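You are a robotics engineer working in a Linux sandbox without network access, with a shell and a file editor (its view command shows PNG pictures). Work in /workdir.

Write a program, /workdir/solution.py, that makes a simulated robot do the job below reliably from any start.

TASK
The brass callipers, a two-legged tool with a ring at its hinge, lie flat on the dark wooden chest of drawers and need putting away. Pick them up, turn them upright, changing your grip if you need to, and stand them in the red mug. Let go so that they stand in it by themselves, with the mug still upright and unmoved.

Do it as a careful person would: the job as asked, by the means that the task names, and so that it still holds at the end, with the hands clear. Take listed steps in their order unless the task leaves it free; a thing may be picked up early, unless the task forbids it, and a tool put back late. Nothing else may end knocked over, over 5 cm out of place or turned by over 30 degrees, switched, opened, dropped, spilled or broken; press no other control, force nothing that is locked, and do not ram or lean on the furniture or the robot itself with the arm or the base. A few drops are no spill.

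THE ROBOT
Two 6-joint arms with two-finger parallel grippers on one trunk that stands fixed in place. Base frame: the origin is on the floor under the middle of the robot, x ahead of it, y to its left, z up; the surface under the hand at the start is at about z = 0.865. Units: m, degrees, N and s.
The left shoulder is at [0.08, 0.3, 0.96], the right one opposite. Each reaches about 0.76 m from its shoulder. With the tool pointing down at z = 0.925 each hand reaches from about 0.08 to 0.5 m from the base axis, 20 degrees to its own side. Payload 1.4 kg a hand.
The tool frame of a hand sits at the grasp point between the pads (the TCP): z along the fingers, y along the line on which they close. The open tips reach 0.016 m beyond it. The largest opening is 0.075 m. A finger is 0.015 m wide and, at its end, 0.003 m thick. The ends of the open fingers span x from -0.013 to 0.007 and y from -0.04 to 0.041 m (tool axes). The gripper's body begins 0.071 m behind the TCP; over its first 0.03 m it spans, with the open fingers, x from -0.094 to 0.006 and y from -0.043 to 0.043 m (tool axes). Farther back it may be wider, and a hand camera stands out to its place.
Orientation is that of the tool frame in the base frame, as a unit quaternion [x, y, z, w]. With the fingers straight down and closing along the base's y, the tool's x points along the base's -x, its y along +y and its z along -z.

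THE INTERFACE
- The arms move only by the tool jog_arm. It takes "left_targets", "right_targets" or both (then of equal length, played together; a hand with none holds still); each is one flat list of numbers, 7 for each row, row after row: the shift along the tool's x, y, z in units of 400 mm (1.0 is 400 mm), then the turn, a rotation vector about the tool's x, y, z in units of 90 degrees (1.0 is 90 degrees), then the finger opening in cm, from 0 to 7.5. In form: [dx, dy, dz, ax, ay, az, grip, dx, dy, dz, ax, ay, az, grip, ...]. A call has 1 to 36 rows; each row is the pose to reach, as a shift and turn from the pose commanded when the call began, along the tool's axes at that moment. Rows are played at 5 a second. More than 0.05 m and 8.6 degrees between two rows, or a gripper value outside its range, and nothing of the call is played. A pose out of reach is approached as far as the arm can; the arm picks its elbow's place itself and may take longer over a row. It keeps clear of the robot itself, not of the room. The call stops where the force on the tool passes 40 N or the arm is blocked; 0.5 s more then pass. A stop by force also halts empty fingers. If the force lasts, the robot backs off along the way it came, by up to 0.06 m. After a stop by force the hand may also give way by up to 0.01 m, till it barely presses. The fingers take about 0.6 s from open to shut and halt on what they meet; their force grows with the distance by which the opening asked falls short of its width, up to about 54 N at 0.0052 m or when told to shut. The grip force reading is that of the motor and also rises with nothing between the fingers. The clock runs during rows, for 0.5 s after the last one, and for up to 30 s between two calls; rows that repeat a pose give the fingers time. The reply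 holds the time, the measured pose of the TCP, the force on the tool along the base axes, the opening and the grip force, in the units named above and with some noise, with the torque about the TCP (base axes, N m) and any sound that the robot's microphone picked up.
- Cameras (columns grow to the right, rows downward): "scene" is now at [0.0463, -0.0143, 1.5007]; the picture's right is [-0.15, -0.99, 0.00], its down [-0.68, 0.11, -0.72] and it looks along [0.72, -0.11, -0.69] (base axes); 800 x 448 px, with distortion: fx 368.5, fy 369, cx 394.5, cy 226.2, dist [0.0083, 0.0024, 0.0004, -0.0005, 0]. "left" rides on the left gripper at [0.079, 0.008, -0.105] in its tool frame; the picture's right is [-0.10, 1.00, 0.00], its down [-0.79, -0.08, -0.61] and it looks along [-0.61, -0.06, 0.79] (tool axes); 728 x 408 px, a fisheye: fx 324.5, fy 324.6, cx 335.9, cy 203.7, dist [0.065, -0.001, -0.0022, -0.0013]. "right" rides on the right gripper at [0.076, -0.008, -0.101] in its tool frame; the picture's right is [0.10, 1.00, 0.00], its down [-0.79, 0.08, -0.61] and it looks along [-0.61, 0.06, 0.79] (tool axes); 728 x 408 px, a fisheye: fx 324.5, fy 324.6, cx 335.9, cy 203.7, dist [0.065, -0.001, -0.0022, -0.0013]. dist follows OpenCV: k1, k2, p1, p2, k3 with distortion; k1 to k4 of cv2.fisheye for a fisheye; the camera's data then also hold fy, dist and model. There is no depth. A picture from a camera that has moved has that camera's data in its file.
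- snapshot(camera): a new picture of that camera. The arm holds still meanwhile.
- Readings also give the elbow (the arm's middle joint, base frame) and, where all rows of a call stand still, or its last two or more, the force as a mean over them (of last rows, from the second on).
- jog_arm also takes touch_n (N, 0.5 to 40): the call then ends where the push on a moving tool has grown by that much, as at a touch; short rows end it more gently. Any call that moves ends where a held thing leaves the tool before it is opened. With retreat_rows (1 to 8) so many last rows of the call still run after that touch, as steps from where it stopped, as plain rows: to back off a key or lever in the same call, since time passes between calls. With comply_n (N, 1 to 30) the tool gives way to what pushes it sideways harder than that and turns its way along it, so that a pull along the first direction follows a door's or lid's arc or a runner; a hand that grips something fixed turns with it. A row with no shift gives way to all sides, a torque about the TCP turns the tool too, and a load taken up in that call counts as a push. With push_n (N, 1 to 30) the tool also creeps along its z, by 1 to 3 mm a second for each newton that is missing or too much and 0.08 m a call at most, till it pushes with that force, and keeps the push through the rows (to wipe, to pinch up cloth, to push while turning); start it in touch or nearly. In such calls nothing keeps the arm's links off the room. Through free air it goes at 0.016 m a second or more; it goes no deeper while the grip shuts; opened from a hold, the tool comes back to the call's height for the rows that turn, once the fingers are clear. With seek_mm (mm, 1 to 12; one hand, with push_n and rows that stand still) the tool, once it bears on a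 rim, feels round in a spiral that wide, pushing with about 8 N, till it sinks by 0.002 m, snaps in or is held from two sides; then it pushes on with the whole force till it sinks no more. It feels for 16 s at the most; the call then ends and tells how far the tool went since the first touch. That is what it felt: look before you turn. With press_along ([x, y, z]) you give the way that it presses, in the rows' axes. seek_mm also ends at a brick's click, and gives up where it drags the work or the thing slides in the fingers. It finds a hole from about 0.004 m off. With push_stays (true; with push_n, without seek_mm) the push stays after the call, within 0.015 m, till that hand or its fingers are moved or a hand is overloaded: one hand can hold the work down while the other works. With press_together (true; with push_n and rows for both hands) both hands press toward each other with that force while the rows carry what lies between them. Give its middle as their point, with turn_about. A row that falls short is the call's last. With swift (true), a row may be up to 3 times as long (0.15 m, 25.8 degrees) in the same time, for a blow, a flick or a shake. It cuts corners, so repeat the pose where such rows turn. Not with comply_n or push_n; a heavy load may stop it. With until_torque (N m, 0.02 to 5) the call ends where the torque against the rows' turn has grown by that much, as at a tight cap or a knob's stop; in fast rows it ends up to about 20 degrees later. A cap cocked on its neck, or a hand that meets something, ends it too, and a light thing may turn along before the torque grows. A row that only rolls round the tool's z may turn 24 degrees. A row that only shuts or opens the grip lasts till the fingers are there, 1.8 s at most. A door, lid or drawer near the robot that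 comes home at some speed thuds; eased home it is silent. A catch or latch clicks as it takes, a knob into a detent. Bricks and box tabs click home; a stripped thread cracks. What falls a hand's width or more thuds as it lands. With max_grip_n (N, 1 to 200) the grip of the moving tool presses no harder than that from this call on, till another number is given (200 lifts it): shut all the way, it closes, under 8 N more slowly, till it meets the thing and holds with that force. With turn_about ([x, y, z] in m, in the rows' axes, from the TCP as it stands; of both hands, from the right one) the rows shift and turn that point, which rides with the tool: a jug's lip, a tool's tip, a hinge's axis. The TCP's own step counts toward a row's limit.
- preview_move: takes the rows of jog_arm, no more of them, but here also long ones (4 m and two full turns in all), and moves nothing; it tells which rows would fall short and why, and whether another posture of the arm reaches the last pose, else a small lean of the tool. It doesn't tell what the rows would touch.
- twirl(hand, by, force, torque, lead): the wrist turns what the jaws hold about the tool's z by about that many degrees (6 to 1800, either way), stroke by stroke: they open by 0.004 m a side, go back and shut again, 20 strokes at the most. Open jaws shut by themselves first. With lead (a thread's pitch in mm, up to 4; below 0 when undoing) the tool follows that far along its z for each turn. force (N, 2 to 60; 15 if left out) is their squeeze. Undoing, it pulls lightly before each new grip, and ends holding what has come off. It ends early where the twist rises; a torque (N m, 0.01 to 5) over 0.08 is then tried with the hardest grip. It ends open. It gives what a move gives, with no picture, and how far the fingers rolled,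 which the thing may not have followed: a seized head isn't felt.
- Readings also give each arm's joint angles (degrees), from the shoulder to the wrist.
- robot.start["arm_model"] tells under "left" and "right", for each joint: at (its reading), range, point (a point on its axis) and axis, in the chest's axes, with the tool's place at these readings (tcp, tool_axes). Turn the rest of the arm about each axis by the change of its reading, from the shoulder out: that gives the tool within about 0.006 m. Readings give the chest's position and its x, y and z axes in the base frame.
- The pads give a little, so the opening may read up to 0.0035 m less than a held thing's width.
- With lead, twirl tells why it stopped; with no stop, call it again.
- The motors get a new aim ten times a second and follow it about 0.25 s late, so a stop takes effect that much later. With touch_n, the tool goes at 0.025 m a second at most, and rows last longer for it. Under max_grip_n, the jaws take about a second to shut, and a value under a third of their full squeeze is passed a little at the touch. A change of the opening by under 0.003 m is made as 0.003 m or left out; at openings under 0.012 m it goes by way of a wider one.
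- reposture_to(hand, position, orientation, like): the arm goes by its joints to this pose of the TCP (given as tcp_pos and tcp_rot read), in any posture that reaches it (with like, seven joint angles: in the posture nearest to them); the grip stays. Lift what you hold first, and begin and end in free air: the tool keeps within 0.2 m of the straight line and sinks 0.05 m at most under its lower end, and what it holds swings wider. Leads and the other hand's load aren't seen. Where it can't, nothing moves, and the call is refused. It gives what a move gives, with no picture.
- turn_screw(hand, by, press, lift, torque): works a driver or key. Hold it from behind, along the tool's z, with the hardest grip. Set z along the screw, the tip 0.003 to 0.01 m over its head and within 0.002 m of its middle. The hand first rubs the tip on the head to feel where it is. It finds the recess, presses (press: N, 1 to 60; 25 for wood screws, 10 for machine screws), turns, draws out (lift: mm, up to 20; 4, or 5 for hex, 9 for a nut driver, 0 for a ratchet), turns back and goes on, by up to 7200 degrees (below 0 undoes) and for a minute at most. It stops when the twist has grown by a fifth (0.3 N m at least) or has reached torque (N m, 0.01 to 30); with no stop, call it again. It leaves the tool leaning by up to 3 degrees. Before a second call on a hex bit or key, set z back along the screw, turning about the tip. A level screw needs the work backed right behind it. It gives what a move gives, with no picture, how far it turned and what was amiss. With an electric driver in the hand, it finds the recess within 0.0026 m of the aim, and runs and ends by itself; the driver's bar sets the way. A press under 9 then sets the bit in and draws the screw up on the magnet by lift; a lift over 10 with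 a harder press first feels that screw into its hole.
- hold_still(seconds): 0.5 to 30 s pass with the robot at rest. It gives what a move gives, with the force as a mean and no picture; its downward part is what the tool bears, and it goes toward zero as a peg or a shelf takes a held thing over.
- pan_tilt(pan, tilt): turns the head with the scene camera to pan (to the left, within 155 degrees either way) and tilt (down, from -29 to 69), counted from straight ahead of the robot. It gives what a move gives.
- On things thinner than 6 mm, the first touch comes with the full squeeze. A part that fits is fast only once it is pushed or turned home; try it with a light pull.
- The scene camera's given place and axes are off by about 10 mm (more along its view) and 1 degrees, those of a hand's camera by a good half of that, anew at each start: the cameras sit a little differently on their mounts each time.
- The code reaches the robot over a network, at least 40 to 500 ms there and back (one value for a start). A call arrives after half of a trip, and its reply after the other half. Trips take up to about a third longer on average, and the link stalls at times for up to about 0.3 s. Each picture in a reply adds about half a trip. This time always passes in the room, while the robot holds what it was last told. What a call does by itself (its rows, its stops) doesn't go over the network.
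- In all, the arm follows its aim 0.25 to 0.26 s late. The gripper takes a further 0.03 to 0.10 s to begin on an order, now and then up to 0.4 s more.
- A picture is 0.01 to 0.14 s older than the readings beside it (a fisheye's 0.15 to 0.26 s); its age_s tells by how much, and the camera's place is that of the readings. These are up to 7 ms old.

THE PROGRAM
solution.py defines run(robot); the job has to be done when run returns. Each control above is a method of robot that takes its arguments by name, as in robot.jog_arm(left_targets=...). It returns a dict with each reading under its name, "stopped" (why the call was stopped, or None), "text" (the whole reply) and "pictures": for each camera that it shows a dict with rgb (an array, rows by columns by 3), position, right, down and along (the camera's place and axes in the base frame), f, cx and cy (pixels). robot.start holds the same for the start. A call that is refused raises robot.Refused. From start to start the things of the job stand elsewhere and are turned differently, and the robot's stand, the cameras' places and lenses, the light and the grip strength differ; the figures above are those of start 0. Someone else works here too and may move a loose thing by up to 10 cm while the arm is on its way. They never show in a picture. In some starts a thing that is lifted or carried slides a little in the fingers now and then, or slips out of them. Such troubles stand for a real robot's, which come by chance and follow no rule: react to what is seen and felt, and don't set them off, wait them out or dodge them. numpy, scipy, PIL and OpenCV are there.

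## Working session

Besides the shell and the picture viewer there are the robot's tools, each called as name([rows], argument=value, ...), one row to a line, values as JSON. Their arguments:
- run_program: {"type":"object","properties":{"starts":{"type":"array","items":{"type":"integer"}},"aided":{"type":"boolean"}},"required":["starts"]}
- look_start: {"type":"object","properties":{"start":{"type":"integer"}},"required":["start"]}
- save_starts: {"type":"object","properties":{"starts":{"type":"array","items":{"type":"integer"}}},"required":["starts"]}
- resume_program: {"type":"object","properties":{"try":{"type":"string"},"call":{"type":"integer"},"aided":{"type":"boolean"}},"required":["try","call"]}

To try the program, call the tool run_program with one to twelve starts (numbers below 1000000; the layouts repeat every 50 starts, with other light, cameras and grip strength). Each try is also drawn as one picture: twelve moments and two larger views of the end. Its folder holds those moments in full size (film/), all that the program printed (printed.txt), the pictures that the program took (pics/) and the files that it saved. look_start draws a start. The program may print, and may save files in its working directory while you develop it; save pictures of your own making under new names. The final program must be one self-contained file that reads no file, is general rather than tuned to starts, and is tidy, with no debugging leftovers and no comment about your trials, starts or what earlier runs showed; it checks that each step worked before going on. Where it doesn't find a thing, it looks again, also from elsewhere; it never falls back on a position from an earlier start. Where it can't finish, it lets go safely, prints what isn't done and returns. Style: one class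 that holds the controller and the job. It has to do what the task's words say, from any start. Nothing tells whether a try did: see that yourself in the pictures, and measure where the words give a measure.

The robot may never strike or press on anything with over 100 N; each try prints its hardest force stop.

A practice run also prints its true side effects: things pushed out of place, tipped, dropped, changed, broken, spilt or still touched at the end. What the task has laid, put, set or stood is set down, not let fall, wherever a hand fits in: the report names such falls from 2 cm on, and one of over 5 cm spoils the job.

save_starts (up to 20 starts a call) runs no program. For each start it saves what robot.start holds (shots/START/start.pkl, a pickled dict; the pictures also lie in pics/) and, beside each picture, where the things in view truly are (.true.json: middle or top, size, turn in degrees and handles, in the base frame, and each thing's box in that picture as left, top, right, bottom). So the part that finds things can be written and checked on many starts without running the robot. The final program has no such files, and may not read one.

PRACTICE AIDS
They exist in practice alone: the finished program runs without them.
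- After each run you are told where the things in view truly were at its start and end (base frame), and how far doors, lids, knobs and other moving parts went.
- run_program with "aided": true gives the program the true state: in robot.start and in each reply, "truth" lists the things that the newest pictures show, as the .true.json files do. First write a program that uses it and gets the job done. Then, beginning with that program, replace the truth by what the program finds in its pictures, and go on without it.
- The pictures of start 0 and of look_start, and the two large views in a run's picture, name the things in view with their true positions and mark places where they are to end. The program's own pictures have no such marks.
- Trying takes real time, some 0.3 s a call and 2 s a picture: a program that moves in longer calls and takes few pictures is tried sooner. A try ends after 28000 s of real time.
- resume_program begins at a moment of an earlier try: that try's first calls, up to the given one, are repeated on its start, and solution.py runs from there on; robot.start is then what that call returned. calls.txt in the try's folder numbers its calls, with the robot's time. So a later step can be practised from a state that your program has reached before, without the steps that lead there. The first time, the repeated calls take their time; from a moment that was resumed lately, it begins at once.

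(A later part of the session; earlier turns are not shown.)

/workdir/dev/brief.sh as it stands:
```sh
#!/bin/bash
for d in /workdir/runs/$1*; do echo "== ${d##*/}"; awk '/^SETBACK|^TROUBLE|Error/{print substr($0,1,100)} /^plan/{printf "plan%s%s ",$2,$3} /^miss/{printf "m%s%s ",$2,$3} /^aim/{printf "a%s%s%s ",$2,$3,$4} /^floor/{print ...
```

run_program(starts=[666,624,612,603,619,684,631,637,628,605])

```text
start 666: the program ran to its end; ended at 243 s after 139 calls; force stops 0; side effects: none; picture: runs/041_start666/film.png
truly, at the start (base frame, m): brass map callipers middle [0.573, -0.07, 0.872], turned -90.0 degrees; red mug top [0.462, 0.031, 0.872], turned 108.0 degrees; magnifying glass middle [0.49, -0.27, 0.874], turned -90.0 degrees; wax tin middle [0.48, -0.47, 0.876], turned -90.0 degrees; plan chest paper drawer middle [0.528, -0.24, 0.754], slid to 0.0 (shut 0.0, open 0.344); book middle [0.602, 0.353, 0.9], turned -90.0 degrees; book middle [0.606, 0.382, 0.901], turned -90.0 degrees; book middle [0.612, 0.443, 0.911], turned -90.0 degrees; book middle [0.63, 0.413, 0.918], turned -90.0 degrees; mug middle [0.456, 0.048, 0.912], turned 108.0 degrees; polishing pad middle [0.63, -0.47, 0.88]; book middle [0.607, 0.497, 0.893], turned -90.0 degrees; plan chest prints drawer middle [0.528, -0.24, 0.632], slid to 0.0 (shut 0.0, open 0.344); book middle [0.635, 0.469, 0.914], turned -90.0 degrees; book middle [0.61, 0.523, 0.891], turned -90.0 degrees; duster middle [0.48, -0.6, 0.88]
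truly, at the end (base frame, m): brass map callipers middle [0.484, 0.046, 0.956], turned -55.0 degrees; red mug top [0.462, 0.031, 0.872], turned 108.0 degrees; magnifying glass middle [0.49, -0.27, 0.874], turned -90.0 degrees; wax tin middle [0.48, -0.47, 0.876], turned -90.0 degrees; duster middle [0.48, -0.6, 0.88]; book middle [0.602, 0.353, 0.9], turned -90.0 degrees; book middle [0.606, 0.382, 0.901], turned -90.0 degrees; book middle [0.612, 0.443, 0.911], turned -90.0 degrees; plan chest paper drawer middle [0.528, -0.24, 0.754], slid to 0.0 (shut 0.0, open 0.344); mug middle [0.456, 0.048, 0.912], turned 108.0 degrees; book middle [0.63, 0.413, 0.918], turned -90.0 degrees; book middle [0.607, 0.497, 0.893], turned -90.0 degrees; book middle [0.61, 0.523, 0.891], turned -90.0 degrees; book middle [0.635, 0.469, 0.914], turned -90.0 degrees; polishing pad middle [0.63, -0.47, 0.88]; book middle [0.613, 0.557, 0.901], turned -90.0 degrees
truly, parts that move: plan chest paper drawer slides from 0 (shut) to 344 (open) mm: 0 at the start, 0 to 0 on the way, 0 at the end; plan chest prints drawer slides from 0 (shut) to 344 (open) mm: 0 at the start, 0 to 0 on the way, 0 at the end; wax drawer slides from 0 (shut) to 104 (open) mm: -0 at the start, -0 to -0 on the way, -0 at the end; thread drawer slides from 0 (shut) to 104 (open) mm: 0 at the start, 0 to 0 on the way, 0 at the end; corners drawer slides from 0 (shut) to 104 (open) mm: -0 at the start, -0 to -0 on the way, -0 at the end; chalk drawer slides from 0 (shut) to 104 (open) mm: -0 at the start, -0 to -0 on the way, -0 at the end; plan chest railways drawer slides from 0 (shut) to 344 (open) mm: 0 at the start, 0 to 0 on the way, 0 at the end; screws drawer slides from 0 (shut) to 104 (open) mm: 0 at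 the start, 0 to 0 on the way, 0 at the end
Setback: the callipers are not where they were seen
The callipers stand in the mug.

start 624: the program ran to its end; ended at 246 s after 132 calls; force stops 0; side effects: none; picture: runs/041_start624/film.png
truly, at the start (base frame, m): brass map callipers middle [0.573, -0.07, 0.872], turned -90.0 degrees; red mug top [0.49, 0.055, 0.872], turned 6.0 degrees; magnifying glass middle [0.49, -0.27, 0.874], turned -90.0 degrees; wax tin middle [0.48, -0.47, 0.876], turned -90.0 degrees; plan chest paper drawer middle [0.528, -0.24, 0.754], slid to 0.0 (shut 0.0, open 0.344); book middle [0.602, 0.353, 0.9], turned -90.0 degrees; book middle [0.606, 0.382, 0.901], turned -90.0 degrees; book middle [0.612, 0.443, 0.911], turned -90.0 degrees; book middle [0.63, 0.413, 0.918], turned -90.0 degrees; mug middle [0.508, 0.057, 0.912], turned 6.0 degrees; polishing pad middle [0.63, -0.47, 0.88]; book middle [0.607, 0.497, 0.893], turned -90.0 degrees; plan chest prints drawer middle [0.528, -0.24, 0.632], slid to 0.0 (shut 0.0, open 0.344); book middle [0.635, 0.469, 0.914], turned -90.0 degrees; book middle [0.61, 0.523, 0.891], turned -90.0 degrees; duster middle [0.48, -0.6, 0.88]
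truly, at the end (base frame, m): brass map callipers middle [0.499, 0.08, 0.956], turned -20.0 degrees; red mug top [0.49, 0.055, 0.872], turned 6.0 degrees; magnifying glass middle [0.49, -0.27, 0.874], turned -90.0 degrees; wax tin middle [0.48, -0.47, 0.876], turned -90.0 degrees; duster middle [0.48, -0.6, 0.88]; book middle [0.602, 0.353, 0.9], turned -90.0 degrees; book middle [0.606, 0.382, 0.901], turned -90.0 degrees; plan chest paper drawer middle [0.528, -0.24, 0.754], slid to 0.0 (shut 0.0, open 0.344); book middle [0.612, 0.443, 0.911], turned -90.0 degrees; book middle [0.63, 0.413, 0.918], turned -90.0 degrees; book middle [0.607, 0.497, 0.893], turned -90.0 degrees; mug middle [0.508, 0.057, 0.912], turned 6.0 degrees; book middle [0.61, 0.523, 0.891], turned -90.0 degrees; book middle [0.635, 0.469, 0.914], turned -90.0 degrees; polishing pad middle [0.63, -0.47, 0.88]; book middle [0.613, 0.557, 0.901], turned -90.0 degrees
truly, parts that move: plan chest paper drawer slides from 0 (shut) to 344 (open) mm: 0 at the start, 0 to 0 on the way, 0 at the end; plan chest prints drawer slides from 0 (shut) to 344 (open) mm: 0 at the start, 0 to 0 on the way, 0 at the end; wax drawer slides from 0 (shut) to 104 (open) mm: -0 at the start, -0 to -0 on the way, -0 at the end; thread drawer slides from 0 (shut) to 104 (open) mm: 0 at the start, 0 to 0 on the way, 0 at the end; corners drawer slides from 0 (shut) to 104 (open) mm: -0 at the start, -0 to -0 on the way, -0 at the end; chalk drawer slides from 0 (shut) to 104 (open) mm: -0 at the start, -0 to -0 on the way, -0 at the end; plan chest railways drawer slides from 0 (shut) to 344 (open) mm: 0 at the start, 0 to 0 on the way, 0 at the end; screws drawer slides from 0 (shut) to 104 (open) mm: 0 at the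 start, 0 to 0 on the way, 0 at the end
Setback: the callipers are not where they were seen
The callipers stand in the mug.

start 612: the program ran to its end; ended at 128 s after 91 calls; force stops 0; side effects: none; picture: runs/041_start612/film.png
truly, at the start (base frame, m): brass map callipers middle [0.623, -0.07, 0.872], turned -90.0 degrees; red mug top [0.46, 0.032, 0.872], turned -99.0 degrees; magnifying glass middle [0.54, -0.27, 0.874], turned -90.0 degrees; wax tin middle [0.53, -0.47, 0.876], turned -90.0 degrees; plan chest paper drawer middle [0.578, -0.24, 0.754], slid to 0.0 (shut 0.0, open 0.344); book middle [0.652, 0.353, 0.9], turned -90.0 degrees; book middle [0.656, 0.382, 0.901], turned -90.0 degrees; mug middle [0.457, 0.014, 0.912], turned -99.0 degrees; book middle [0.662, 0.443, 0.911], turned -90.0 degrees; book middle [0.68, 0.413, 0.918], turned -90.0 degrees; plan chest prints drawer middle [0.578, -0.24, 0.632], slid to 0.0 (shut 0.0, open 0.344); book middle [0.657, 0.497, 0.893], turned -90.0 degrees; duster middle [0.53, -0.6, 0.88]; polishing pad middle [0.68, -0.47, 0.88]; book middle [0.685, 0.469, 0.914], turned -90.0 degrees; book middle [0.66, 0.523, 0.891], turned -90.0 degrees
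truly, at the end (base frame, m): brass map callipers middle [0.48, 0.05, 0.956], turned -47.0 degrees; red mug top [0.46, 0.032, 0.872], turned -99.0 degrees; magnifying glass middle [0.54, -0.27, 0.874], turned -90.0 degrees; wax tin middle [0.53, -0.47, 0.876], turned -90.0 degrees; duster middle [0.53, -0.6, 0.88]; mug middle [0.457, 0.014, 0.912], turned -99.0 degrees; book middle [0.652, 0.353, 0.9], turned -90.0 degrees; plan chest paper drawer middle [0.578, -0.24, 0.754], slid to 0.0 (shut 0.0, open 0.344); book middle [0.656, 0.382, 0.901], turned -90.0 degrees; book middle [0.662, 0.443, 0.911], turned -90.0 degrees; book middle [0.657, 0.497, 0.893], turned -90.0 degrees; book middle [0.68, 0.413, 0.918], turned -90.0 degrees
truly, parts that move: plan chest paper drawer slides from 0 (shut) to 344 (open) mm: 0 at the start, 0 to 0 on the way, 0 at the end; plan chest prints drawer slides from 0 (shut) to 344 (open) mm: 0 at the start, 0 to 0 on the way, 0 at the end; plan chest railways drawer slides from 0 (shut) to 344 (open) mm: 0 at the start, 0 to 0 on the way, 0 at the end; wax drawer slides from 0 (shut) to 104 (open) mm: -0 at the start, -0 to -0 on the way, -0 at the end; thread drawer slides from 0 (shut) to 104 (open) mm: 0 at the start, 0 to 0 on the way, 0 at the end; corners drawer slides from 0 (shut) to 104 (open) mm: -0 at the start, -0 to -0 on the way, -0 at the end; chalk drawer slides from 0 (shut) to 104 (open) mm: -0 at the start, -0 to -0 on the way, -0 at the end; screws drawer slides from 0 (shut) to 104 (open) mm: 0 at the start, 0 to 0 on the way, 0 at the end
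The callipers stand in the mug.

start 603: the program ran to its end; ended at 144 s after 94 calls; force stops 0; side effects: none; picture: runs/041_start603/film.png
truly, at the start (base frame, m): brass map callipers middle [0.623, -0.12, 0.872], turned -90.0 degrees; red mug top [0.564, 0.09, 0.872], turned -103.0 degrees; magnifying glass middle [0.54, -0.32, 0.874], turned -90.0 degrees; plan chest paper drawer middle [0.578, -0.29, 0.754], slid to 0.0 (shut 0.0, open 0.344); book middle [0.652, 0.303, 0.9], turned -90.0 degrees; wax tin middle [0.53, -0.52, 0.876], turned -90.0 degrees; book middle [0.656, 0.332, 0.901], turned -90.0 degrees; mug middle [0.56, 0.073, 0.912], turned -103.0 degrees; book middle [0.662, 0.393, 0.911], turned -90.0 degrees; book middle [0.68, 0.363, 0.918], turned -90.0 degrees; book middle [0.657, 0.447, 0.893], turned -90.0 degrees; plan chest prints drawer middle [0.578, -0.29, 0.632], slid to 0.0 (shut 0.0, open 0.344); book middle [0.685, 0.419, 0.914], turned -90.0 degrees; book middle [0.66, 0.473, 0.891], turned -90.0 degrees; book middle [0.663, 0.507, 0.901], turned -90.0 degrees; book middle [0.675, 0.491, 0.911], turned -90.0 degrees
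truly, at the end (base frame, m): brass map callipers middle [0.588, 0.101, 0.956], turned -66.0 degrees; red mug top [0.564, 0.09, 0.872], turned -103.0 degrees; magnifying glass middle [0.54, -0.32, 0.874], turned -90.0 degrees; wax tin middle [0.53, -0.52, 0.876], turned -90.0 degrees; plan chest paper drawer middle [0.578, -0.29, 0.754], slid to 0.0 (shut 0.0, open 0.344); book middle [0.652, 0.303, 0.9], turned -90.0 degrees; book middle [0.656, 0.332, 0.901], turned -90.0 degrees; duster middle [0.53, -0.65, 0.88]; book middle [0.662, 0.393, 0.911], turned -90.0 degrees; mug middle [0.56, 0.073, 0.912], turned -103.0 degrees; book middle [0.657, 0.447, 0.893], turned -90.0 degrees; book middle [0.68, 0.363, 0.918], turned -90.0 degrees; book middle [0.66, 0.473, 0.891], turned -90.0 degrees; book middle [0.685, 0.419, 0.914], turned -90.0 degrees; book middle [0.663, 0.507, 0.901], turned -90.0 degrees
truly, parts that move: plan chest paper drawer slides from 0 (shut) to 344 (open) mm: 0 at the start, 0 to 0 on the way, 0 at the end; plan chest prints drawer slides from 0 (shut) to 344 (open) mm: 0 at the start, 0 to 0 on the way, 0 at the end; plan chest railways drawer slides from 0 (shut) to 344 (open) mm: 0 at the start, 0 to 0 on the way, 0 at the end; thread drawer slides from 0 (shut) to 104 (open) mm: 0 at the start, 0 to 0 on the way, 0 at the end; wax drawer slides from 0 (shut) to 104 (open) mm: -0 at the start, -0 to -0 on the way, -0 at the end; corners drawer slides from 0 (shut) to 104 (open) mm: -0 at the start, -0 to -0 on the way, -0 at the end; chalk drawer slides from 0 (shut) to 104 (open) mm: -0 at the start, -0 to -0 on the way, -0 at the end; screws drawer slides from 0 (shut) to 104 (open) mm: 0 at the start, 0 to 0 on the way, 0 at the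 end
The callipers stand in the mug.

start 619: the program ran to its end; ended at 159 s after 97 calls; force stops 0; side effects: none; picture: runs/041_start619/film.png
truly, at the start (base frame, m): brass map callipers middle [0.573, -0.12, 0.872], turned -90.0 degrees; red mug top [0.486, 0.078, 0.872], turned 58.0 degrees; magnifying glass middle [0.49, -0.32, 0.874], turned -90.0 degrees; plan chest paper drawer middle [0.528, -0.29, 0.754], slid to 0.0 (shut 0.0, open 0.344); book middle [0.602, 0.303, 0.9], turned -90.0 degrees; book middle [0.606, 0.332, 0.901], turned -90.0 degrees; wax tin middle [0.48, -0.52, 0.876], turned -90.0 degrees; book middle [0.612, 0.393, 0.911], turned -90.0 degrees; mug middle [0.495, 0.093, 0.912], turned 58.0 degrees; book middle [0.63, 0.363, 0.918], turned -90.0 degrees; book middle [0.607, 0.447, 0.893], turned -90.0 degrees; book middle [0.635, 0.419, 0.914], turned -90.0 degrees; book middle [0.61, 0.473, 0.891], turned -90.0 degrees; plan chest prints drawer middle [0.528, -0.29, 0.632], slid to 0.0 (shut 0.0, open 0.344); book middle [0.625, 0.491, 0.911], turned -90.0 degrees; book middle [0.613, 0.507, 0.901], turned -90.0 degrees
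truly, at the end (base frame, m): brass map callipers middle [0.504, 0.097, 0.956], turned -43.0 degrees; red mug top [0.486, 0.078, 0.872], turned 58.0 degrees; magnifying glass middle [0.49, -0.32, 0.874], turned -90.0 degrees; wax tin middle [0.48, -0.52, 0.876], turned -90.0 degrees; book middle [0.602, 0.303, 0.9], turned -90.0 degrees; book middle [0.606, 0.332, 0.901], turned -90.0 degrees; plan chest paper drawer middle [0.528, -0.29, 0.754], slid to 0.0 (shut 0.0, open 0.344); book middle [0.612, 0.393, 0.911], turned -90.0 degrees; mug middle [0.495, 0.093, 0.912], turned 58.0 degrees; book middle [0.607, 0.447, 0.893], turned -90.0 degrees; book middle [0.63, 0.363, 0.918], turned -90.0 degrees; duster middle [0.48, -0.65, 0.88]; book middle [0.61, 0.473, 0.891], turned -90.0 degrees; book middle [0.635, 0.419, 0.914], turned -90.0 degrees; book middle [0.613, 0.507, 0.901], turned -90.0 degrees; book middle [0.625, 0.491, 0.911], turned -90.0 degrees
truly, parts that move: plan chest paper drawer slides from 0 (shut) to 344 (open) mm: 0 at the start, 0 to 0 on the way, 0 at the end; plan chest prints drawer slides from 0 (shut) to 344 (open) mm: 0 at the start, 0 to 0 on the way, 0 at the end; thread drawer slides from 0 (shut) to 104 (open) mm: 0 at the start, 0 to 0 on the way, 0 at the end; wax drawer slides from 0 (shut) to 104 (open) mm: -0 at the start, -0 to -0 on the way, -0 at the end; corners drawer slides from 0 (shut) to 104 (open) mm: -0 at the start, -0 to -0 on the way, -0 at the end; chalk drawer slides from 0 (shut) to 104 (open) mm: -0 at the start, -0 to -0 on the way, -0 at the end; screws drawer slides from 0 (shut) to 104 (open) mm: 0 at the start, 0 to 0 on the way, 0 at the end; bands drawer slides from 0 (shut) to 104 (open) mm: -0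 at the start, -0 to -0 on the way, -0 at the end
The callipers stand in the mug.

start 684: the program ran to its end; ended at 247 s after 157 calls; force stops 0; side effects: none; picture: runs/041_start684/film.png
truly, at the start (base frame, m): brass map callipers middle [0.573, -0.07, 0.872], turned -90.0 degrees; red mug top [0.411, -0.003, 0.872], turned 95.0 degrees; magnifying glass middle [0.49, -0.27, 0.874], turned -90.0 degrees; wax tin middle [0.48, -0.47, 0.876], turned -90.0 degrees; plan chest paper drawer middle [0.528, -0.24, 0.754], slid to 0.0 (shut 0.0, open 0.344); book middle [0.602, 0.353, 0.9], turned -90.0 degrees; book middle [0.606, 0.382, 0.901], turned -90.0 degrees; book middle [0.612, 0.443, 0.911], turned -90.0 degrees; book middle [0.63, 0.413, 0.918], turned -90.0 degrees; polishing pad middle [0.63, -0.47, 0.88]; book middle [0.607, 0.497, 0.893], turned -90.0 degrees; book middle [0.635, 0.469, 0.914], turned -90.0 degrees; plan chest prints drawer middle [0.528, -0.24, 0.632], slid to 0.0 (shut 0.0, open 0.344); mug middle [0.409, 0.015, 0.912], turned 95.0 degrees; book middle [0.61, 0.523, 0.891], turned -90.0 degrees; duster middle [0.48, -0.6, 0.88]
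truly, at the end (base frame, m): brass map callipers middle [0.433, 0.013, 0.956], turned -53.0 degrees; red mug top [0.411, -0.003, 0.872], turned 95.0 degrees; magnifying glass middle [0.49, -0.27, 0.874], turned -90.0 degrees; wax tin middle [0.48, -0.47, 0.876], turned -90.0 degrees; duster middle [0.48, -0.6, 0.88]; book middle [0.602, 0.353, 0.9], turned -90.0 degrees; book middle [0.606, 0.382, 0.901], turned -90.0 degrees; plan chest paper drawer middle [0.528, -0.24, 0.754], slid to 0.0 (shut 0.0, open 0.344); book middle [0.612, 0.443, 0.911], turned -90.0 degrees; mug middle [0.409, 0.015, 0.912], turned 95.0 degrees; book middle [0.63, 0.413, 0.918], turned -90.0 degrees; book middle [0.607, 0.497, 0.893], turned -90.0 degrees; book middle [0.61, 0.523, 0.891], turned -90.0 degrees; polishing pad middle [0.63, -0.47, 0.88]; book middle [0.635, 0.469, 0.914], turned -90.0 degrees; book middle [0.613, 0.557, 0.901], turned -90.0 degrees
truly, parts that move: plan chest paper drawer slides from 0 (shut) to 344 (open) mm: 0 at the start, 0 to 0 on the way, 0 at the end; plan chest prints drawer slides from 0 (shut) to 344 (open) mm: 0 at the start, 0 to 0 on the way, 0 at the end; wax drawer slides from 0 (shut) to 104 (open) mm: -0 at the start, -0 to -0 on the way, -0 at the end; thread drawer slides from 0 (shut) to 104 (open) mm: 0 at the start, 0 to 0 on the way, 0 at the end; corners drawer slides from 0 (shut) to 104 (open) mm: -0 at the start, -0 to -0 on the way, -0 at the end; chalk drawer slides from 0 (shut) to 104 (open) mm: -0 at the start, -0 to -0 on the way, -0 at the end; plan chest railways drawer slides from 0 (shut) to 344 (open) mm: 0 at the start, 0 to 0 on the way, 0 at the end; screws drawer slides from 0 (shut) to 104 (open) mm: 0 at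 the start, 0 to 0 on the way, 0 at the end
Setback: stopped in row 5 (right hand): the held thing left the tool; the commanded pose is now the measured one
Setback: stopped in row 5 (right hand): the held thing left the tool; the commanded pose is now the measured one
The callipers stand in the mug.

start 631: the program ran to its end; ended at 150 s after 96 calls; force stops 0; side effects: none; picture: runs/041_start631/film.png
truly, at the start (base frame, m): brass map callipers middle [0.573, -0.07, 0.872], turned -90.0 degrees; red mug top [0.416, 0.081, 0.872], turned -19.0 degrees; magnifying glass middle [0.49, -0.27, 0.874], turned -90.0 degrees; wax tin middle [0.48, -0.47, 0.876], turned -90.0 degrees; plan chest paper drawer middle [0.528, -0.24, 0.754], slid to 0.0 (shut 0.0, open 0.344); book middle [0.602, 0.353, 0.9], turned -90.0 degrees; mug middle [0.433, 0.075, 0.912], turned -19.0 degrees; book middle [0.606, 0.382, 0.901], turned -90.0 degrees; book middle [0.612, 0.443, 0.911], turned -90.0 degrees; book middle [0.63, 0.413, 0.918], turned -90.0 degrees; book middle [0.607, 0.497, 0.893], turned -90.0 degrees; polishing pad middle [0.63, -0.47, 0.88]; plan chest prints drawer middle [0.528, -0.24, 0.632], slid to 0.0 (shut 0.0, open 0.344); book middle [0.635, 0.469, 0.914], turned -90.0 degrees; book middle [0.61, 0.523, 0.891], turned -90.0 degrees; duster middle [0.48, -0.6, 0.88]
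truly, at the end (base frame, m): brass map callipers middle [0.433, 0.101, 0.956], turned -39.0 degrees; red mug top [0.416, 0.081, 0.872], turned -19.0 degrees; magnifying glass middle [0.49, -0.27, 0.874], turned -90.0 degrees; wax tin middle [0.48, -0.47, 0.876], turned -90.0 degrees; mug middle [0.433, 0.075, 0.912], turned -19.0 degrees; duster middle [0.48, -0.6, 0.88]; book middle [0.602, 0.353, 0.9], turned -90.0 degrees; book middle [0.606, 0.382, 0.901], turned -90.0 degrees; book middle [0.612, 0.443, 0.911], turned -90.0 degrees; plan chest paper drawer middle [0.528, -0.24, 0.754], slid to 0.0 (shut 0.0, open 0.344); book middle [0.63, 0.413, 0.918], turned -90.0 degrees; book middle [0.607, 0.497, 0.893], turned -90.0 degrees; book middle [0.61, 0.523, 0.891], turned -90.0 degrees; polishing pad middle [0.63, -0.47, 0.88]; book middle [0.635, 0.469, 0.914], turned -90.0 degrees; book middle [0.613, 0.557, 0.901], turned -90.0 degrees
truly, parts that move: plan chest paper drawer slides from 0 (shut) to 344 (open) mm: 0 at the start, 0 to 0 on the way, 0 at the end; plan chest prints drawer slides from 0 (shut) to 344 (open) mm: 0 at the start, 0 to 0 on the way, 0 at the end; wax drawer slides from 0 (shut) to 104 (open) mm: -0 at the start, -0 to -0 on the way, -0 at the end; thread drawer slides from 0 (shut) to 104 (open) mm: 0 at the start, 0 to 0 on the way, 0 at the end; corners drawer slides from 0 (shut) to 104 (open) mm: -0 at the start, -0 to -0 on the way, -0 at the end; chalk drawer slides from 0 (shut) to 104 (open) mm: -0 at the start, -0 to -0 on the way, -0 at the end; plan chest railways drawer slides from 0 (shut) to 344 (open) mm: 0 at the start, 0 to 0 on the way, 0 at the end; screws drawer slides from 0 (shut) to 104 (open) mm: 0 at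 the start, 0 to 0 on the way, 0 at the end
The callipers stand in the mug.

start 637: the program ran to its end; ended at 179 s after 123 calls; force stops 0; side effects: none; picture: runs/041_start637/film.png
truly, at the start (base frame, m): brass map callipers middle [0.623, -0.12, 0.872], turned -90.0 degrees; red mug top [0.454, -0.023, 0.872], turned 35.0 degrees; magnifying glass middle [0.54, -0.32, 0.874], turned -90.0 degrees; plan chest paper drawer middle [0.578, -0.29, 0.754], slid to 0.0 (shut 0.0, open 0.344); book middle [0.652, 0.303, 0.9], turned -90.0 degrees; wax tin middle [0.53, -0.52, 0.876], turned -90.0 degrees; book middle [0.656, 0.332, 0.901], turned -90.0 degrees; book middle [0.662, 0.393, 0.911], turned -90.0 degrees; mug middle [0.469, -0.013, 0.912], turned 35.0 degrees; book middle [0.68, 0.363, 0.918], turned -90.0 degrees; book middle [0.657, 0.447, 0.893], turned -90.0 degrees; plan chest prints drawer middle [0.578, -0.29, 0.632], slid to 0.0 (shut 0.0, open 0.344); book middle [0.685, 0.419, 0.914], turned -90.0 degrees; book middle [0.66, 0.473, 0.891], turned -90.0 degrees; book middle [0.663, 0.507, 0.901], turned -90.0 degrees; book middle [0.675, 0.491, 0.911], turned -90.0 degrees
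truly, at the end (base frame, m): brass map callipers middle [0.476, -0.008, 0.956], turned -55.0 degrees; red mug top [0.454, -0.023, 0.872], turned 35.0 degrees; magnifying glass middle [0.54, -0.32, 0.874], turned -90.0 degrees; wax tin middle [0.53, -0.52, 0.876], turned -90.0 degrees; mug middle [0.469, -0.013, 0.912], turned 35.0 degrees; plan chest paper drawer middle [0.578, -0.29, 0.754], slid to 0.0 (shut 0.0, open 0.344); book middle [0.652, 0.303, 0.9], turned -90.0 degrees; book middle [0.656, 0.332, 0.901], turned -90.0 degrees; duster middle [0.53, -0.65, 0.88]; book middle [0.662, 0.393, 0.911], turned -90.0 degrees; book middle [0.657, 0.447, 0.893], turned -90.0 degrees; book middle [0.68, 0.363, 0.918], turned -90.0 degrees; book middle [0.66, 0.473, 0.891], turned -90.0 degrees; book middle [0.685, 0.419, 0.914], turned -90.0 degrees
truly, parts that move: plan chest paper drawer slides from 0 (shut) to 344 (open) mm: 0 at the start, 0 to 0 on the way, 0 at the end; plan chest prints drawer slides from 0 (shut) to 344 (open) mm: 0 at the start, 0 to 0 on the way, 0 at the end; plan chest railways drawer slides from 0 (shut) to 344 (open) mm: 0 at the start, 0 to 0 on the way, 0 at the end; thread drawer slides from 0 (shut) to 104 (open) mm: 0 at the start, 0 to 0 on the way, 0 at the end; wax drawer slides from 0 (shut) to 104 (open) mm: -0 at the start, -0 to -0 on the way, -0 at the end; corners drawer slides from 0 (shut) to 104 (open) mm: -0 at the start, -0 to -0 on the way, -0 at the end; chalk drawer slides from 0 (shut) to 104 (open) mm: -0 at the start, -0 to -0 on the way, -0 at the end; screws drawer slides from 0 (shut) to 104 (open) mm: 0 at the start, 0 to 0 on the way, 0 at the end
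Setback: the callipers have been moved
The callipers stand in the mug.

start 628: the program ran to its end; ended at 201 s after 108 calls; force stops 0; side effects: none; picture: runs/041_start628/film.png
truly, at the start (base frame, m): brass map callipers middle [0.523, -0.07, 0.872], turned -90.0 degrees; red mug top [0.463, 0.174, 0.872], turned -22.0 degrees; magnifying glass middle [0.44, -0.27, 0.874], turned -90.0 degrees; mug middle [0.48, 0.167, 0.912], turned -22.0 degrees; wax tin middle [0.43, -0.47, 0.876], turned -90.0 degrees; plan chest paper drawer middle [0.478, -0.24, 0.754], slid to 0.0 (shut 0.0, open 0.344); book middle [0.552, 0.353, 0.9], turned -90.0 degrees; book middle [0.556, 0.382, 0.901], turned -90.0 degrees; book middle [0.562, 0.443, 0.911], turned -90.0 degrees; book middle [0.58, 0.413, 0.918], turned -90.0 degrees; plan chest prints drawer middle [0.478, -0.24, 0.632], slid to 0.0 (shut 0.0, open 0.344); book middle [0.557, 0.497, 0.893], turned -90.0 degrees; polishing pad middle [0.58, -0.47, 0.88]; duster middle [0.43, -0.6, 0.88]; book middle [0.585, 0.469, 0.914], turned -90.0 degrees; book middle [0.56, 0.523, 0.891], turned -90.0 degrees
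truly, at the end (base frame, m): brass map callipers middle [0.485, 0.189, 0.956], turned -57.0 degrees; red mug top [0.463, 0.174, 0.872], turned -22.0 degrees; magnifying glass middle [0.44, -0.27, 0.874], turned -90.0 degrees; wax tin middle [0.43, -0.47, 0.876], turned -90.0 degrees; mug middle [0.479, 0.167, 0.912], turned -22.0 degrees; book middle [0.552, 0.353, 0.9], turned -90.0 degrees; book middle [0.556, 0.382, 0.901], turned -90.0 degrees; duster middle [0.43, -0.6, 0.88]; book middle [0.562, 0.443, 0.911], turned -90.0 degrees; book middle [0.58, 0.413, 0.918], turned -90.0 degrees; plan chest paper drawer middle [0.478, -0.24, 0.754], slid to 0.0 (shut 0.0, open 0.344); book middle [0.557, 0.497, 0.893], turned -90.0 degrees; book middle [0.585, 0.469, 0.914], turned -90.0 degrees; polishing pad middle [0.58, -0.47, 0.88]; book middle [0.56, 0.523, 0.891], turned -90.0 degrees; book middle [0.575, 0.541, 0.911], turned -90.0 degrees
truly, parts that move: plan chest paper drawer slides from 0 (shut) to 344 (open) mm: 0 at the start, 0 to 0 on the way, 0 at the end; plan chest prints drawer slides from 0 (shut) to 344 (open) mm: 0 at the start, 0 to 0 on the way, 0 at the end; thread drawer slides from 0 (shut) to 104 (open) mm: 0 at the start, 0 to 0 on the way, 0 at the end; corners drawer slides from 0 (shut) to 104 (open) mm: -0 at the start, -0 to -0 on the way, -0 at the end; wax drawer slides from 0 (shut) to 104 (open) mm: -0 at the start, -0 to -0 on the way, -0 at the end; chalk drawer slides from 0 (shut) to 104 (open) mm: -0 at the start, -0 to -0 on the way, -0 at the end; screws drawer slides from 0 (shut) to 104 (open) mm: 0 at the start, 0 to 0 on the way, 0 at the end
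The callipers stand in the mug.

start 605: the program ran to its end; ended at 156 s after 97 calls; force stops 0; side effects: none; picture: runs/041_start605/film.png
truly, at the start (base frame, m): brass map callipers middle [0.573, -0.07, 0.872], turned -90.0 degrees; red mug top [0.518, 0.141, 0.872], turned -156.0 degrees; magnifying glass middle [0.49, -0.27, 0.874], turned -90.0 degrees; wax tin middle [0.48, -0.47, 0.876], turned -90.0 degrees; plan chest paper drawer middle [0.528, -0.24, 0.754], slid to 0.0 (shut 0.0, open 0.344); mug middle [0.502, 0.134, 0.912], turned -156.0 degrees; book middle [0.602, 0.353, 0.9], turned -90.0 degrees; book middle [0.606, 0.382, 0.901], turned -90.0 degrees; book middle [0.612, 0.443, 0.911], turned -90.0 degrees; book middle [0.63, 0.413, 0.918], turned -90.0 degrees; polishing pad middle [0.63, -0.47, 0.88]; book middle [0.607, 0.497, 0.893], turned -90.0 degrees; book middle [0.635, 0.469, 0.914], turned -90.0 degrees; plan chest prints drawer middle [0.528, -0.24, 0.632], slid to 0.0 (shut 0.0, open 0.344); book middle [0.61, 0.523, 0.891], turned -90.0 degrees; duster middle [0.48, -0.6, 0.88]
truly, at the end (base frame, m): brass map callipers middle [0.523, 0.167, 0.956], turned -11.0 degrees; red mug top [0.518, 0.141, 0.872], turned -155.0 degrees; magnifying glass middle [0.49, -0.27, 0.874], turned -90.0 degrees; wax tin middle [0.48, -0.47, 0.876], turned -90.0 degrees; mug middle [0.502, 0.134, 0.912], turned -155.0 degrees; duster middle [0.48, -0.6, 0.88]; book middle [0.602, 0.353, 0.9], turned -90.0 degrees; book middle [0.606, 0.382, 0.901], turned -90.0 degrees; book middle [0.612, 0.443, 0.911], turned -90.0 degrees; plan chest paper drawer middle [0.528, -0.24, 0.754], slid to 0.0 (shut 0.0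, open 0.344); book middle [0.63, 0.413, 0.918], turned -90.0 degrees; book middle [0.607, 0.497, 0.893], turned -90.0 degrees; book middle [0.61, 0.523, 0.891], turned -90.0 degrees; book middle [0.635, 0.469, 0.914], turned -90.0 degrees; polishing pad middle [0.63, -0.47, 0.88]; book middle [0.613, 0.557, 0.901], turned -90.0 degrees
truly, parts that move: plan chest paper drawer slides from 0 (shut) to 344 (open) mm: 0 at the start, 0 to 0 on the way, 0 at the end; plan chest prints drawer slides from 0 (shut) to 344 (open) mm: 0 at the start, 0 to 0 on the way, 0 at the end; wax drawer slides from 0 (shut) to 104 (open) mm: -0 at the start, -0 to -0 on the way, -0 at the end; thread drawer slides from 0 (shut) to 104 (open) mm: 0 at the start, 0 to 0 on the way, 0 at the end; corners drawer slides from 0 (shut) to 104 (open) mm: -0 at the start, -0 to -0 on the way, -0 at the end; chalk drawer slides from 0 (shut) to 104 (open) mm: -0 at the start, -0 to -0 on the way, -0 at the end; plan chest railways drawer slides from 0 (shut) to 344 (open) mm: 0 at the start, 0 to 0 on the way, 0 at the end; screws drawer slides from 0 (shut) to 104 (open) mm: 0 at the start, 0 to 0 on the way, 0 at the end
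The callipers stand in the mug.
```

```bash
cd /workdir; dev/brief.sh 041; grep -E '^gauged' runs/041*/log.txt | cut -c10-60; cat dev/slips.py | head -30; grep -nE 'SETBACK|^miss|^gripped|^contact|^follow' -B0 runs/041_start684/log.txt | cut -c1-200
```

```text
== 041_start603
st0.342 st0.374 st0.347 plan2.158(right, st0.375 m[2.3,2.7, a[4.3,-7.7,59.6]mm a[2.4,-0.9,33.6]mm fl0.003 st1.102 
== 041_start605
st0.388 st0.385 st0.415 plan1.413(right, st0.381 m[-0.7,0.9, a[7.0,-6.3,51.4]mm a[-2.4,4.4,20.2]mm fl0.002 st1.321 
== 041_start612
plan2.787(right, plan3.746(right, m[0.3,-2.1, a[3.0,-11.1,38.9]mm a[2.2,-1.7,40.6]mm fl0.002 st1.411 
== 041_start619
st0.313 st0.301 st0.302 plan1.326(right, plan1.790(right, st0.316 m[0.3,2.6, a[3.8,-7.8,60.4]mm a[0.2,-0.6,33.6]mm fl0.003 st1.426 
== 041_start624
plan1.840(right, plan2.134(right, SETBACK the callipers are not where they were seen
plan0.658(right, m[-1.8,1.4, a[2.5,15.2,56.2]mm a[3.4,5.3,24.6]mm a[2.3,-2.8,39.3]mm fl0.003 st0.994 
== 041_start628
st0.469 st0.405 st0.437 plan0.802(right, plan1.439(right, st0.429 m[-1.4,2.2, a[13.0,18.7,48.6]mm a[-5.5,-2.1,15.7]mm a[1.7,1.6,41.6]mm fl0.006 st0.841 
== 041_start631
plan1.461(right, plan1.947(right, m[-0.2,2.1, a[7.2,13.8,62.7]mm a[-0.0,1.9,27.7]mm fl0.001 st1.417 
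== 041_start637
st0.331 st0.391 st0.406 plan2.666(right, plan2.734(right, st0.320 SETBACK the callipers have been moved
st0.316 plan1.285(right, plan2.094(right, st0.351 m[0.5,-3.1, a[2.9,-4.5,65.2]mm a[2.7,-2.1,37.3]mm fl0.003 st1.382 
== 041_start666
plan1.256(right, plan2.334(right, SETBACK the callipers are not where they were seen
plan0.629(right, m[0.2,-0.5, a[10.6,-5.4,58.3]mm a[4.7,-2.2,21.9]mm a[3.3,-3.8,24.8]mm a[-1.8,4.5,33.2]mm fl0.002 st1.143 
== 041_start684
st0.406 st0.391 st0.388 plan2.015(right, plan2.844(right, m[2.5,0.6, SETBACK stopped in row 5 (right hand): the held thing left the tool; the commanded pose is now the m
m[-0.1,0.6, SETBACK stopped in row 5 (right hand): the held thing left the tool; the commanded pose is now the m
m[4.3,2.5, m[0.3,-1.3, a[12.2,-24.4,42.1]mm a[5.2,-3.9,31.1]mm a[2.3,-0.5,29.2]mm fl0.000 st1.429 
start603/log.txt:gauged left 0.350 margin 21.005 [0
start603/log.txt:gauged right 0.138 margin 15.349 [
start605/log.txt:gauged left 0.960 margin 19.646 [0
start605/log.txt:gauged right 1.332 margin 14.212 [
start612/log.txt:gauged left -1.557 margin 19.141 [
start612/log.txt:gauged right 1.865 margin 20.482 [
start619/log.txt:gauged left -1.839 margin 19.587 [
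start619/log.txt:gauged right 3.533 margin 19.717 [
start624/log.txt:gauged left 0.512 margin 19.950 [0
start624/log.txt:gauged right 2.175 margin 20.465 [
start628/log.txt:gauged left 3.910 margin 15.751 [0
start628/log.txt:gauged right 2.458 margin 16.550 [
start631/log.txt:gauged left 0.929 margin 15.732 [0
start631/log.txt:gauged right -0.736 margin 20.936 
start637/log.txt:gauged left 2.436 margin 20.902 [0
start637/log.txt:gauged right -1.085 margin 19.569 
start666/log.txt:gauged left 4.565 margin 18.473 [0
start666/log.txt:gauged right 4.410 margin 20.866 [
start684/log.txt:gauged left 2.353 margin 18.491 [0
start684/log.txt:gauged right 10.952 margin 18.495 
import glob,re,os,collections
out=collections.defaultdict(list)
for d in sorted(glob.glob('runs/0*')):
    n=int(d[5:8]); s=int(d.split('start')[1])
    if n<20 or not os.path.exists(d+'/log.txt'): continue
    L=open(d+'/log.txt').read().split('\n'); ev=[]
    for i,l in enumerate(L):
        if l.startswith('miss') and i+2<len(L):
            m=re.search(r' g(\S+)',L[i+1])
            if m and float(m.group(1))<30:
                nxt=L[i+2]; res='L' if 'left the tool' in nxt else '.'
                if res=='.':
                    for k in L[i+3:]:
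                        if k.startswith('miss') or k.startswith('floor'): break
                        if 'left the tool' in k or 'slipped out' in k: res='C'; break
                ev.append('%s%s'%(m.group(1),res))
    out[s%50].append('%d:'%s+','.join(ev))
for k in sorted(out): print(k,' '.join(out[k]))
52:follow 0.990 [0.6183, -0.0506, 0.8773] [6.3, 2.6, 3.0]mm [0.3363, -0.3406, 0.3698] 0.907
--
54:contact expected 0.884
--
84:follow 0.900 [0.4869, -0.0967, 0.8734] [-3.7, 5.5, 0.9]mm [0.3334, -0.6066, -0.107] 0.499
--
86:contact expected 0.884
--
93:follow 0.910 [0.4849, -0.0966, 0.8748] [-2.0, 0.1, 0.5]mm [-0.0312, -0.2644, 0.131] 0.470
94:miss [2.5, 0.6, -0.9]mm
--
97:SETBACK stopped in row 5 (right hand): the held thing left the tool; the commanded pose is now the measured one
--
117:follow 0.900 [0.4881, -0.1013, 0.8736] [-3.7, 5.9, 1.3]mm [0.1599, -0.3879, -0.1225] 0.491
--
119:contact expected 0.884
--
126:follow 0.910 [0.4869, -0.1014, 0.8745] [-1.2, -0.2, -0.1]mm [-0.1461, -0.2883, 0.0754] 0.490
127:miss [-0.1, 0.6, 0.1]mm
--
130:SETBACK stopped in row 5 (right hand): the held thing left the tool; the commanded pose is now the measured one
--
151:follow 0.900 [0.4883, -0.1041, 0.8738] [-3.7, 4.6, 1.0]mm [0.1626, -0.5338, -0.2049] 0.504
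--
153:contact expected 0.885
--
161:follow 0.920 [0.4857, -0.1027, 0.8751] [-2.6, 1.5, 0.7]mm [-0.004, -0.2992, 0.1944] 0.468
162:miss [4.3, 2.5, -1.4]mm
--
167:follow 0.910 [0.4857, -0.1034, 0.8763] [0.0, -0.7, 1.2]mm [-0.3768, 0.3018, -0.0799] 0.464
--
169:contact expected 0.887
--
177:follow 0.910 [0.486, -0.1038, 0.8747] [0.3, -0.5, 0.4]mm [0.083, -0.2744, -0.1072] 0.460
178:miss [0.3, -1.3, -0.5]mm
--
182:gripped [0.6, 0.3, 0.4]mm [0.8774, 0.2913, -0.9477] 0.448
--
185:gripped [1.3, 0.4, 0.9]mm [0.6687, -0.0521, -1.0424] 0.436
--
189:gripped [1.5, 0.8, 1.1]mm [0.7259, -1.3708, -1.2875] 0.397
--
205:gripped [1.5, 0.1, 1.2]mm [0.6679, -1.574, -1.2684] 0.449
--
218:gripped [1.5, 0.2, 1.2]mm [0.7154, -1.4337, -1.3078] 0.414
--
238:gripped [1.7, 0.9, 1.2]mm [0.7579, -1.3203, -1.4156] 0.424
```

View /workdir/runs/041_start684/film.png

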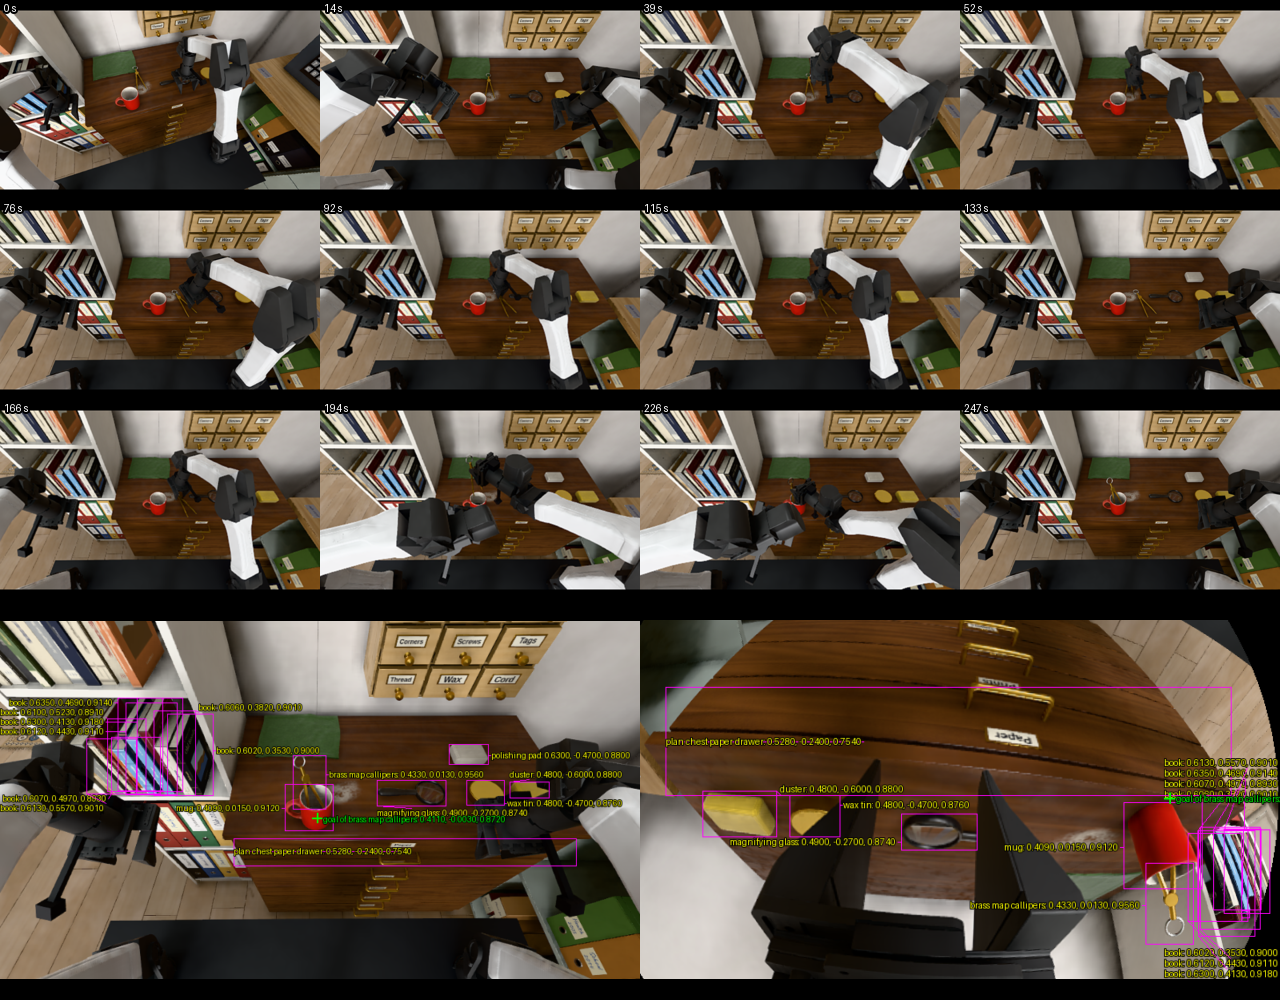

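```bash
cd /workdir; python3 dev/slips.py; sed -n '94,99p;127,132p;178,183p' runs/041_start684/log.txt | cut -c1-170; grep -hE '^miss' -A2 runs/039_start84/log.txt runs/039_start134/log.txt runs/040_start634/log.txt | cut -c1-120
```

```text
0 250:20.7. 400:20.6.
1 101:20.7. 1:20.8. 151:20.6. 351:20.7.
2 252:20.7. 302:20.9.
3 103:20.7C,20.7. 103:20.7. 253:20.7. 603:20.6.
4 254:20.6C,20.6C,20.6C,20.6L,20.6. 304:20.5.
5 105:20.8. 5:20.7. 155:20.6L,20.6. 155:20.6. 205:20.7. 355:20.7C,20.7L,20.5. 455:20.7. 605:21.0.
6 256:20.7. 606:20.8.
7 207:20.9L,20.9. 357:20.6. 607:20.6.
8 108:20.8. 208:20.7. 308:20.9. 608:20.8.
9 109:20.5.,20.8. 109:20.8. 259:20.7. 609:20.5.
10 110:20.8. 110:20.8. 210:20.7. 360:20.5.,20.8.,20.5L,20.5.,20.5.,20.5.,20.8L,20.5.,20.8.,20.8C,20.8.,20.5.,20.8.,20.8C 360:20.8. 610:20.6.
11 261: 261:20.6C,20.8. 311:20.5.
12 212:20.7. 312:20.6L,20.6. 612:20.9.
13 113:20.7C,20.5. 113:20.7. 163:20.7. 113:20.7. 363:20.8. 413:20.7.
14 264:20.8. 514:20.9.
15 115:20.5. 215:20.6. 365:20.5L,20.8. 365:20.6.
16 16:20.7. 316:20.9. 466:20.6. 616:20.6. 666:20.6.
17 117:20.7. 267:20.7L,20.7C,20.7.
18 368:20.7.
19 269:20.7C,20.7. 619:20.7.
20 20:20.9. 370:20.9.
21 321:20.7.
22 122:20.6L,20.6C,20.6.,20.6.,20.7.,20.7.,20.7C 122:20.7L,20.6C,20.6. 172:20.6. 172:20.9. 222:20.6L,20.6. 372:20.8. 372:20.4. 622:20.8.
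23 273:20.8. 273:20.8. 323:20.6.
24 24:20.5. 374:20.8. 474:20.5C,20.8. 624:20.6.
25 125:20.6. 225:20.8. 375:20.5. 425:20.8. 475:20.7.
26 226:20.6. 376:20.7.
27 127:20.7. 327:20.7.
28 278:20.6. 628:20.6.
29 329:20.5. 429:21.0. 479:20.7.
31 631:20.6.
34 184: 34:20.9L,20.7C 84: 134:20.8C,20.8L,20.8. 84:20.6. 134:20.8L,20.8. 84:20.6L,21.0L,20.6L,20.6L,20.6. 634:20.9. 684:20.5L,20.8L,20.8.
37 637:20.7.
miss [2.5, 0.6, -0.9]mm
#52 t92 r at 487 -100 884.7 lag 4 -5 4 r0.9 g20.5 
#53 t95 r at 484 -100 919.1 lag 0 -5 -11 r1.4 g0.0 ['stopped in row 5 (right hand): the held thing left the tool; the commanded pose is now the measured one']
SETBACK stopped in row 5 (right hand): the held thing left the tool; the commanded pose is now the measured one
#54 t96 r at 484 -100 919.2 lag -0 0 0 r0.1 g0.0 
#55 t98 r at 484 -100 919.0 lag -1 0 -0 r0.0 g46.4 
miss [-0.1, 0.6, 0.1]mm
#73 t123 r at 484 -102 885.3 lag -1 -0 5 r0.3 g20.8 
#74 t126 r at 484 -104 921.1 lag -2 -1 -9 r1.0 g0.0 ['stopped in row 5 (right hand): the held thing left the tool; the commanded pose is now the measured one']
SETBACK stopped in row 5 (right hand): the held thing left the tool; the commanded pose is now the measured one
#75 t127 r at 484 -104 921.2 lag 0 0 0 r0.0 g0.0 
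#76 t129 r at 484 -104 921.2 lag -0 -0 0 r0.1 g46.4 
miss [0.3, -1.3, -0.5]mm
#108 t171 r at 484 -103 884.8 lag 0 0 5 r0.4 g20.8 
#109 t173 r at 483 -104 927.5 lag -1 -1 -2 r0.2 g20.8 
#110 snap right None None
gripped [0.6, 0.3, 0.4]mm [0.8774, 0.2913, -0.9477] 0.448
#111 t178 r at 482 -103 1051.9 lag -2 0 -3 r1.5 g20.8 ['stops so far: 1', 'stopped in row 14 (right hand): the arm was blocked; the commanded pose is now the measured one
miss [0.6, -0.1, -1.0]mm
#82 t174 r at 446 -73 885.3 lag 0 -0 4 r0.3 g20.6 
#83 t176 r at 445 -75 924.3 lag -1 -2 -7 r0.7 g0.0 ['stopped in row 5 (right hand): the held thing left the tool; the co
--
miss [1.8, 1.0, -0.9]mm
#102 t202 r at 449 -75 885.0 lag 2 -0 5 r0.5 g21.0 
#103 t204 r at 447 -77 924.7 lag -0 -2 -5 r0.6 g0.0 ['stopped in row 5 (right hand): the held thing left the tool; the c
--
miss [3.2, 0.2, -0.7]mm
#122 t229 r at 451 -76 885.2 lag 1 -1 5 r0.8 g20.6 
#123 t232 r at 450 -78 929.3 lag -0 -2 -1 r0.4 g0.0 ['stopped in row 5 (right hand): the held thing left the tool; the c
--
miss [3.3, -0.4, -0.6]mm
#142 t257 r at 451 -77 885.2 lag 1 1 5 r0.4 g20.6 
#143 t260 r at 450 -79 929.7 lag 0 -1 -0 r0.2 g0.0 ['stopped in row 5 (right hand): the held thing left the tool; the co
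--
miss [2.1, 1.2, -0.3]mm
#162 t285 r at 453 -80 884.9 lag 0 -1 5 r0.4 g20.6 
#163 t287 r at 451 -81 925.1 lag -2 -3 -5 r0.6 g20.6 
--
miss [1.7, 2.8, -0.0]mm
#59 t94 r at 486 -110 885.2 lag 1 1 5 r0.7 g20.8 
#60 t96 r at 487 -110 934.1 lag 2 0 4 r0.9 g0.0 ['stopped in row 5 (right hand): the held thing left the tool; the comma
--
miss [-0.9, 1.4, -0.1]mm
#107 t171 r at 478 -68 885.9 lag 3 -2 5 r1.0 g20.8 
#108 t172 r at 475 -68 922.3 lag 0 -2 -9 r1.3 g20.6 
--
miss [4.5, 3.6, 0.3]mm
#54 t83 r at 505 -116 898.4 lag -1 -2 -1 r0.3 g45.7 
#55 t84 r at 498 -117 894.0 lag -1 -4 -7 r1.3 g45.7 
--
miss [2.7, -0.6, -0.0]mm
#66 t95 r at 502 -113 884.3 lag 1 -4 5 r1.0 g20.9 
#67 t96 r at 502 -112 929.5 lag 1 -2 0 r0.8 g20.5 
```

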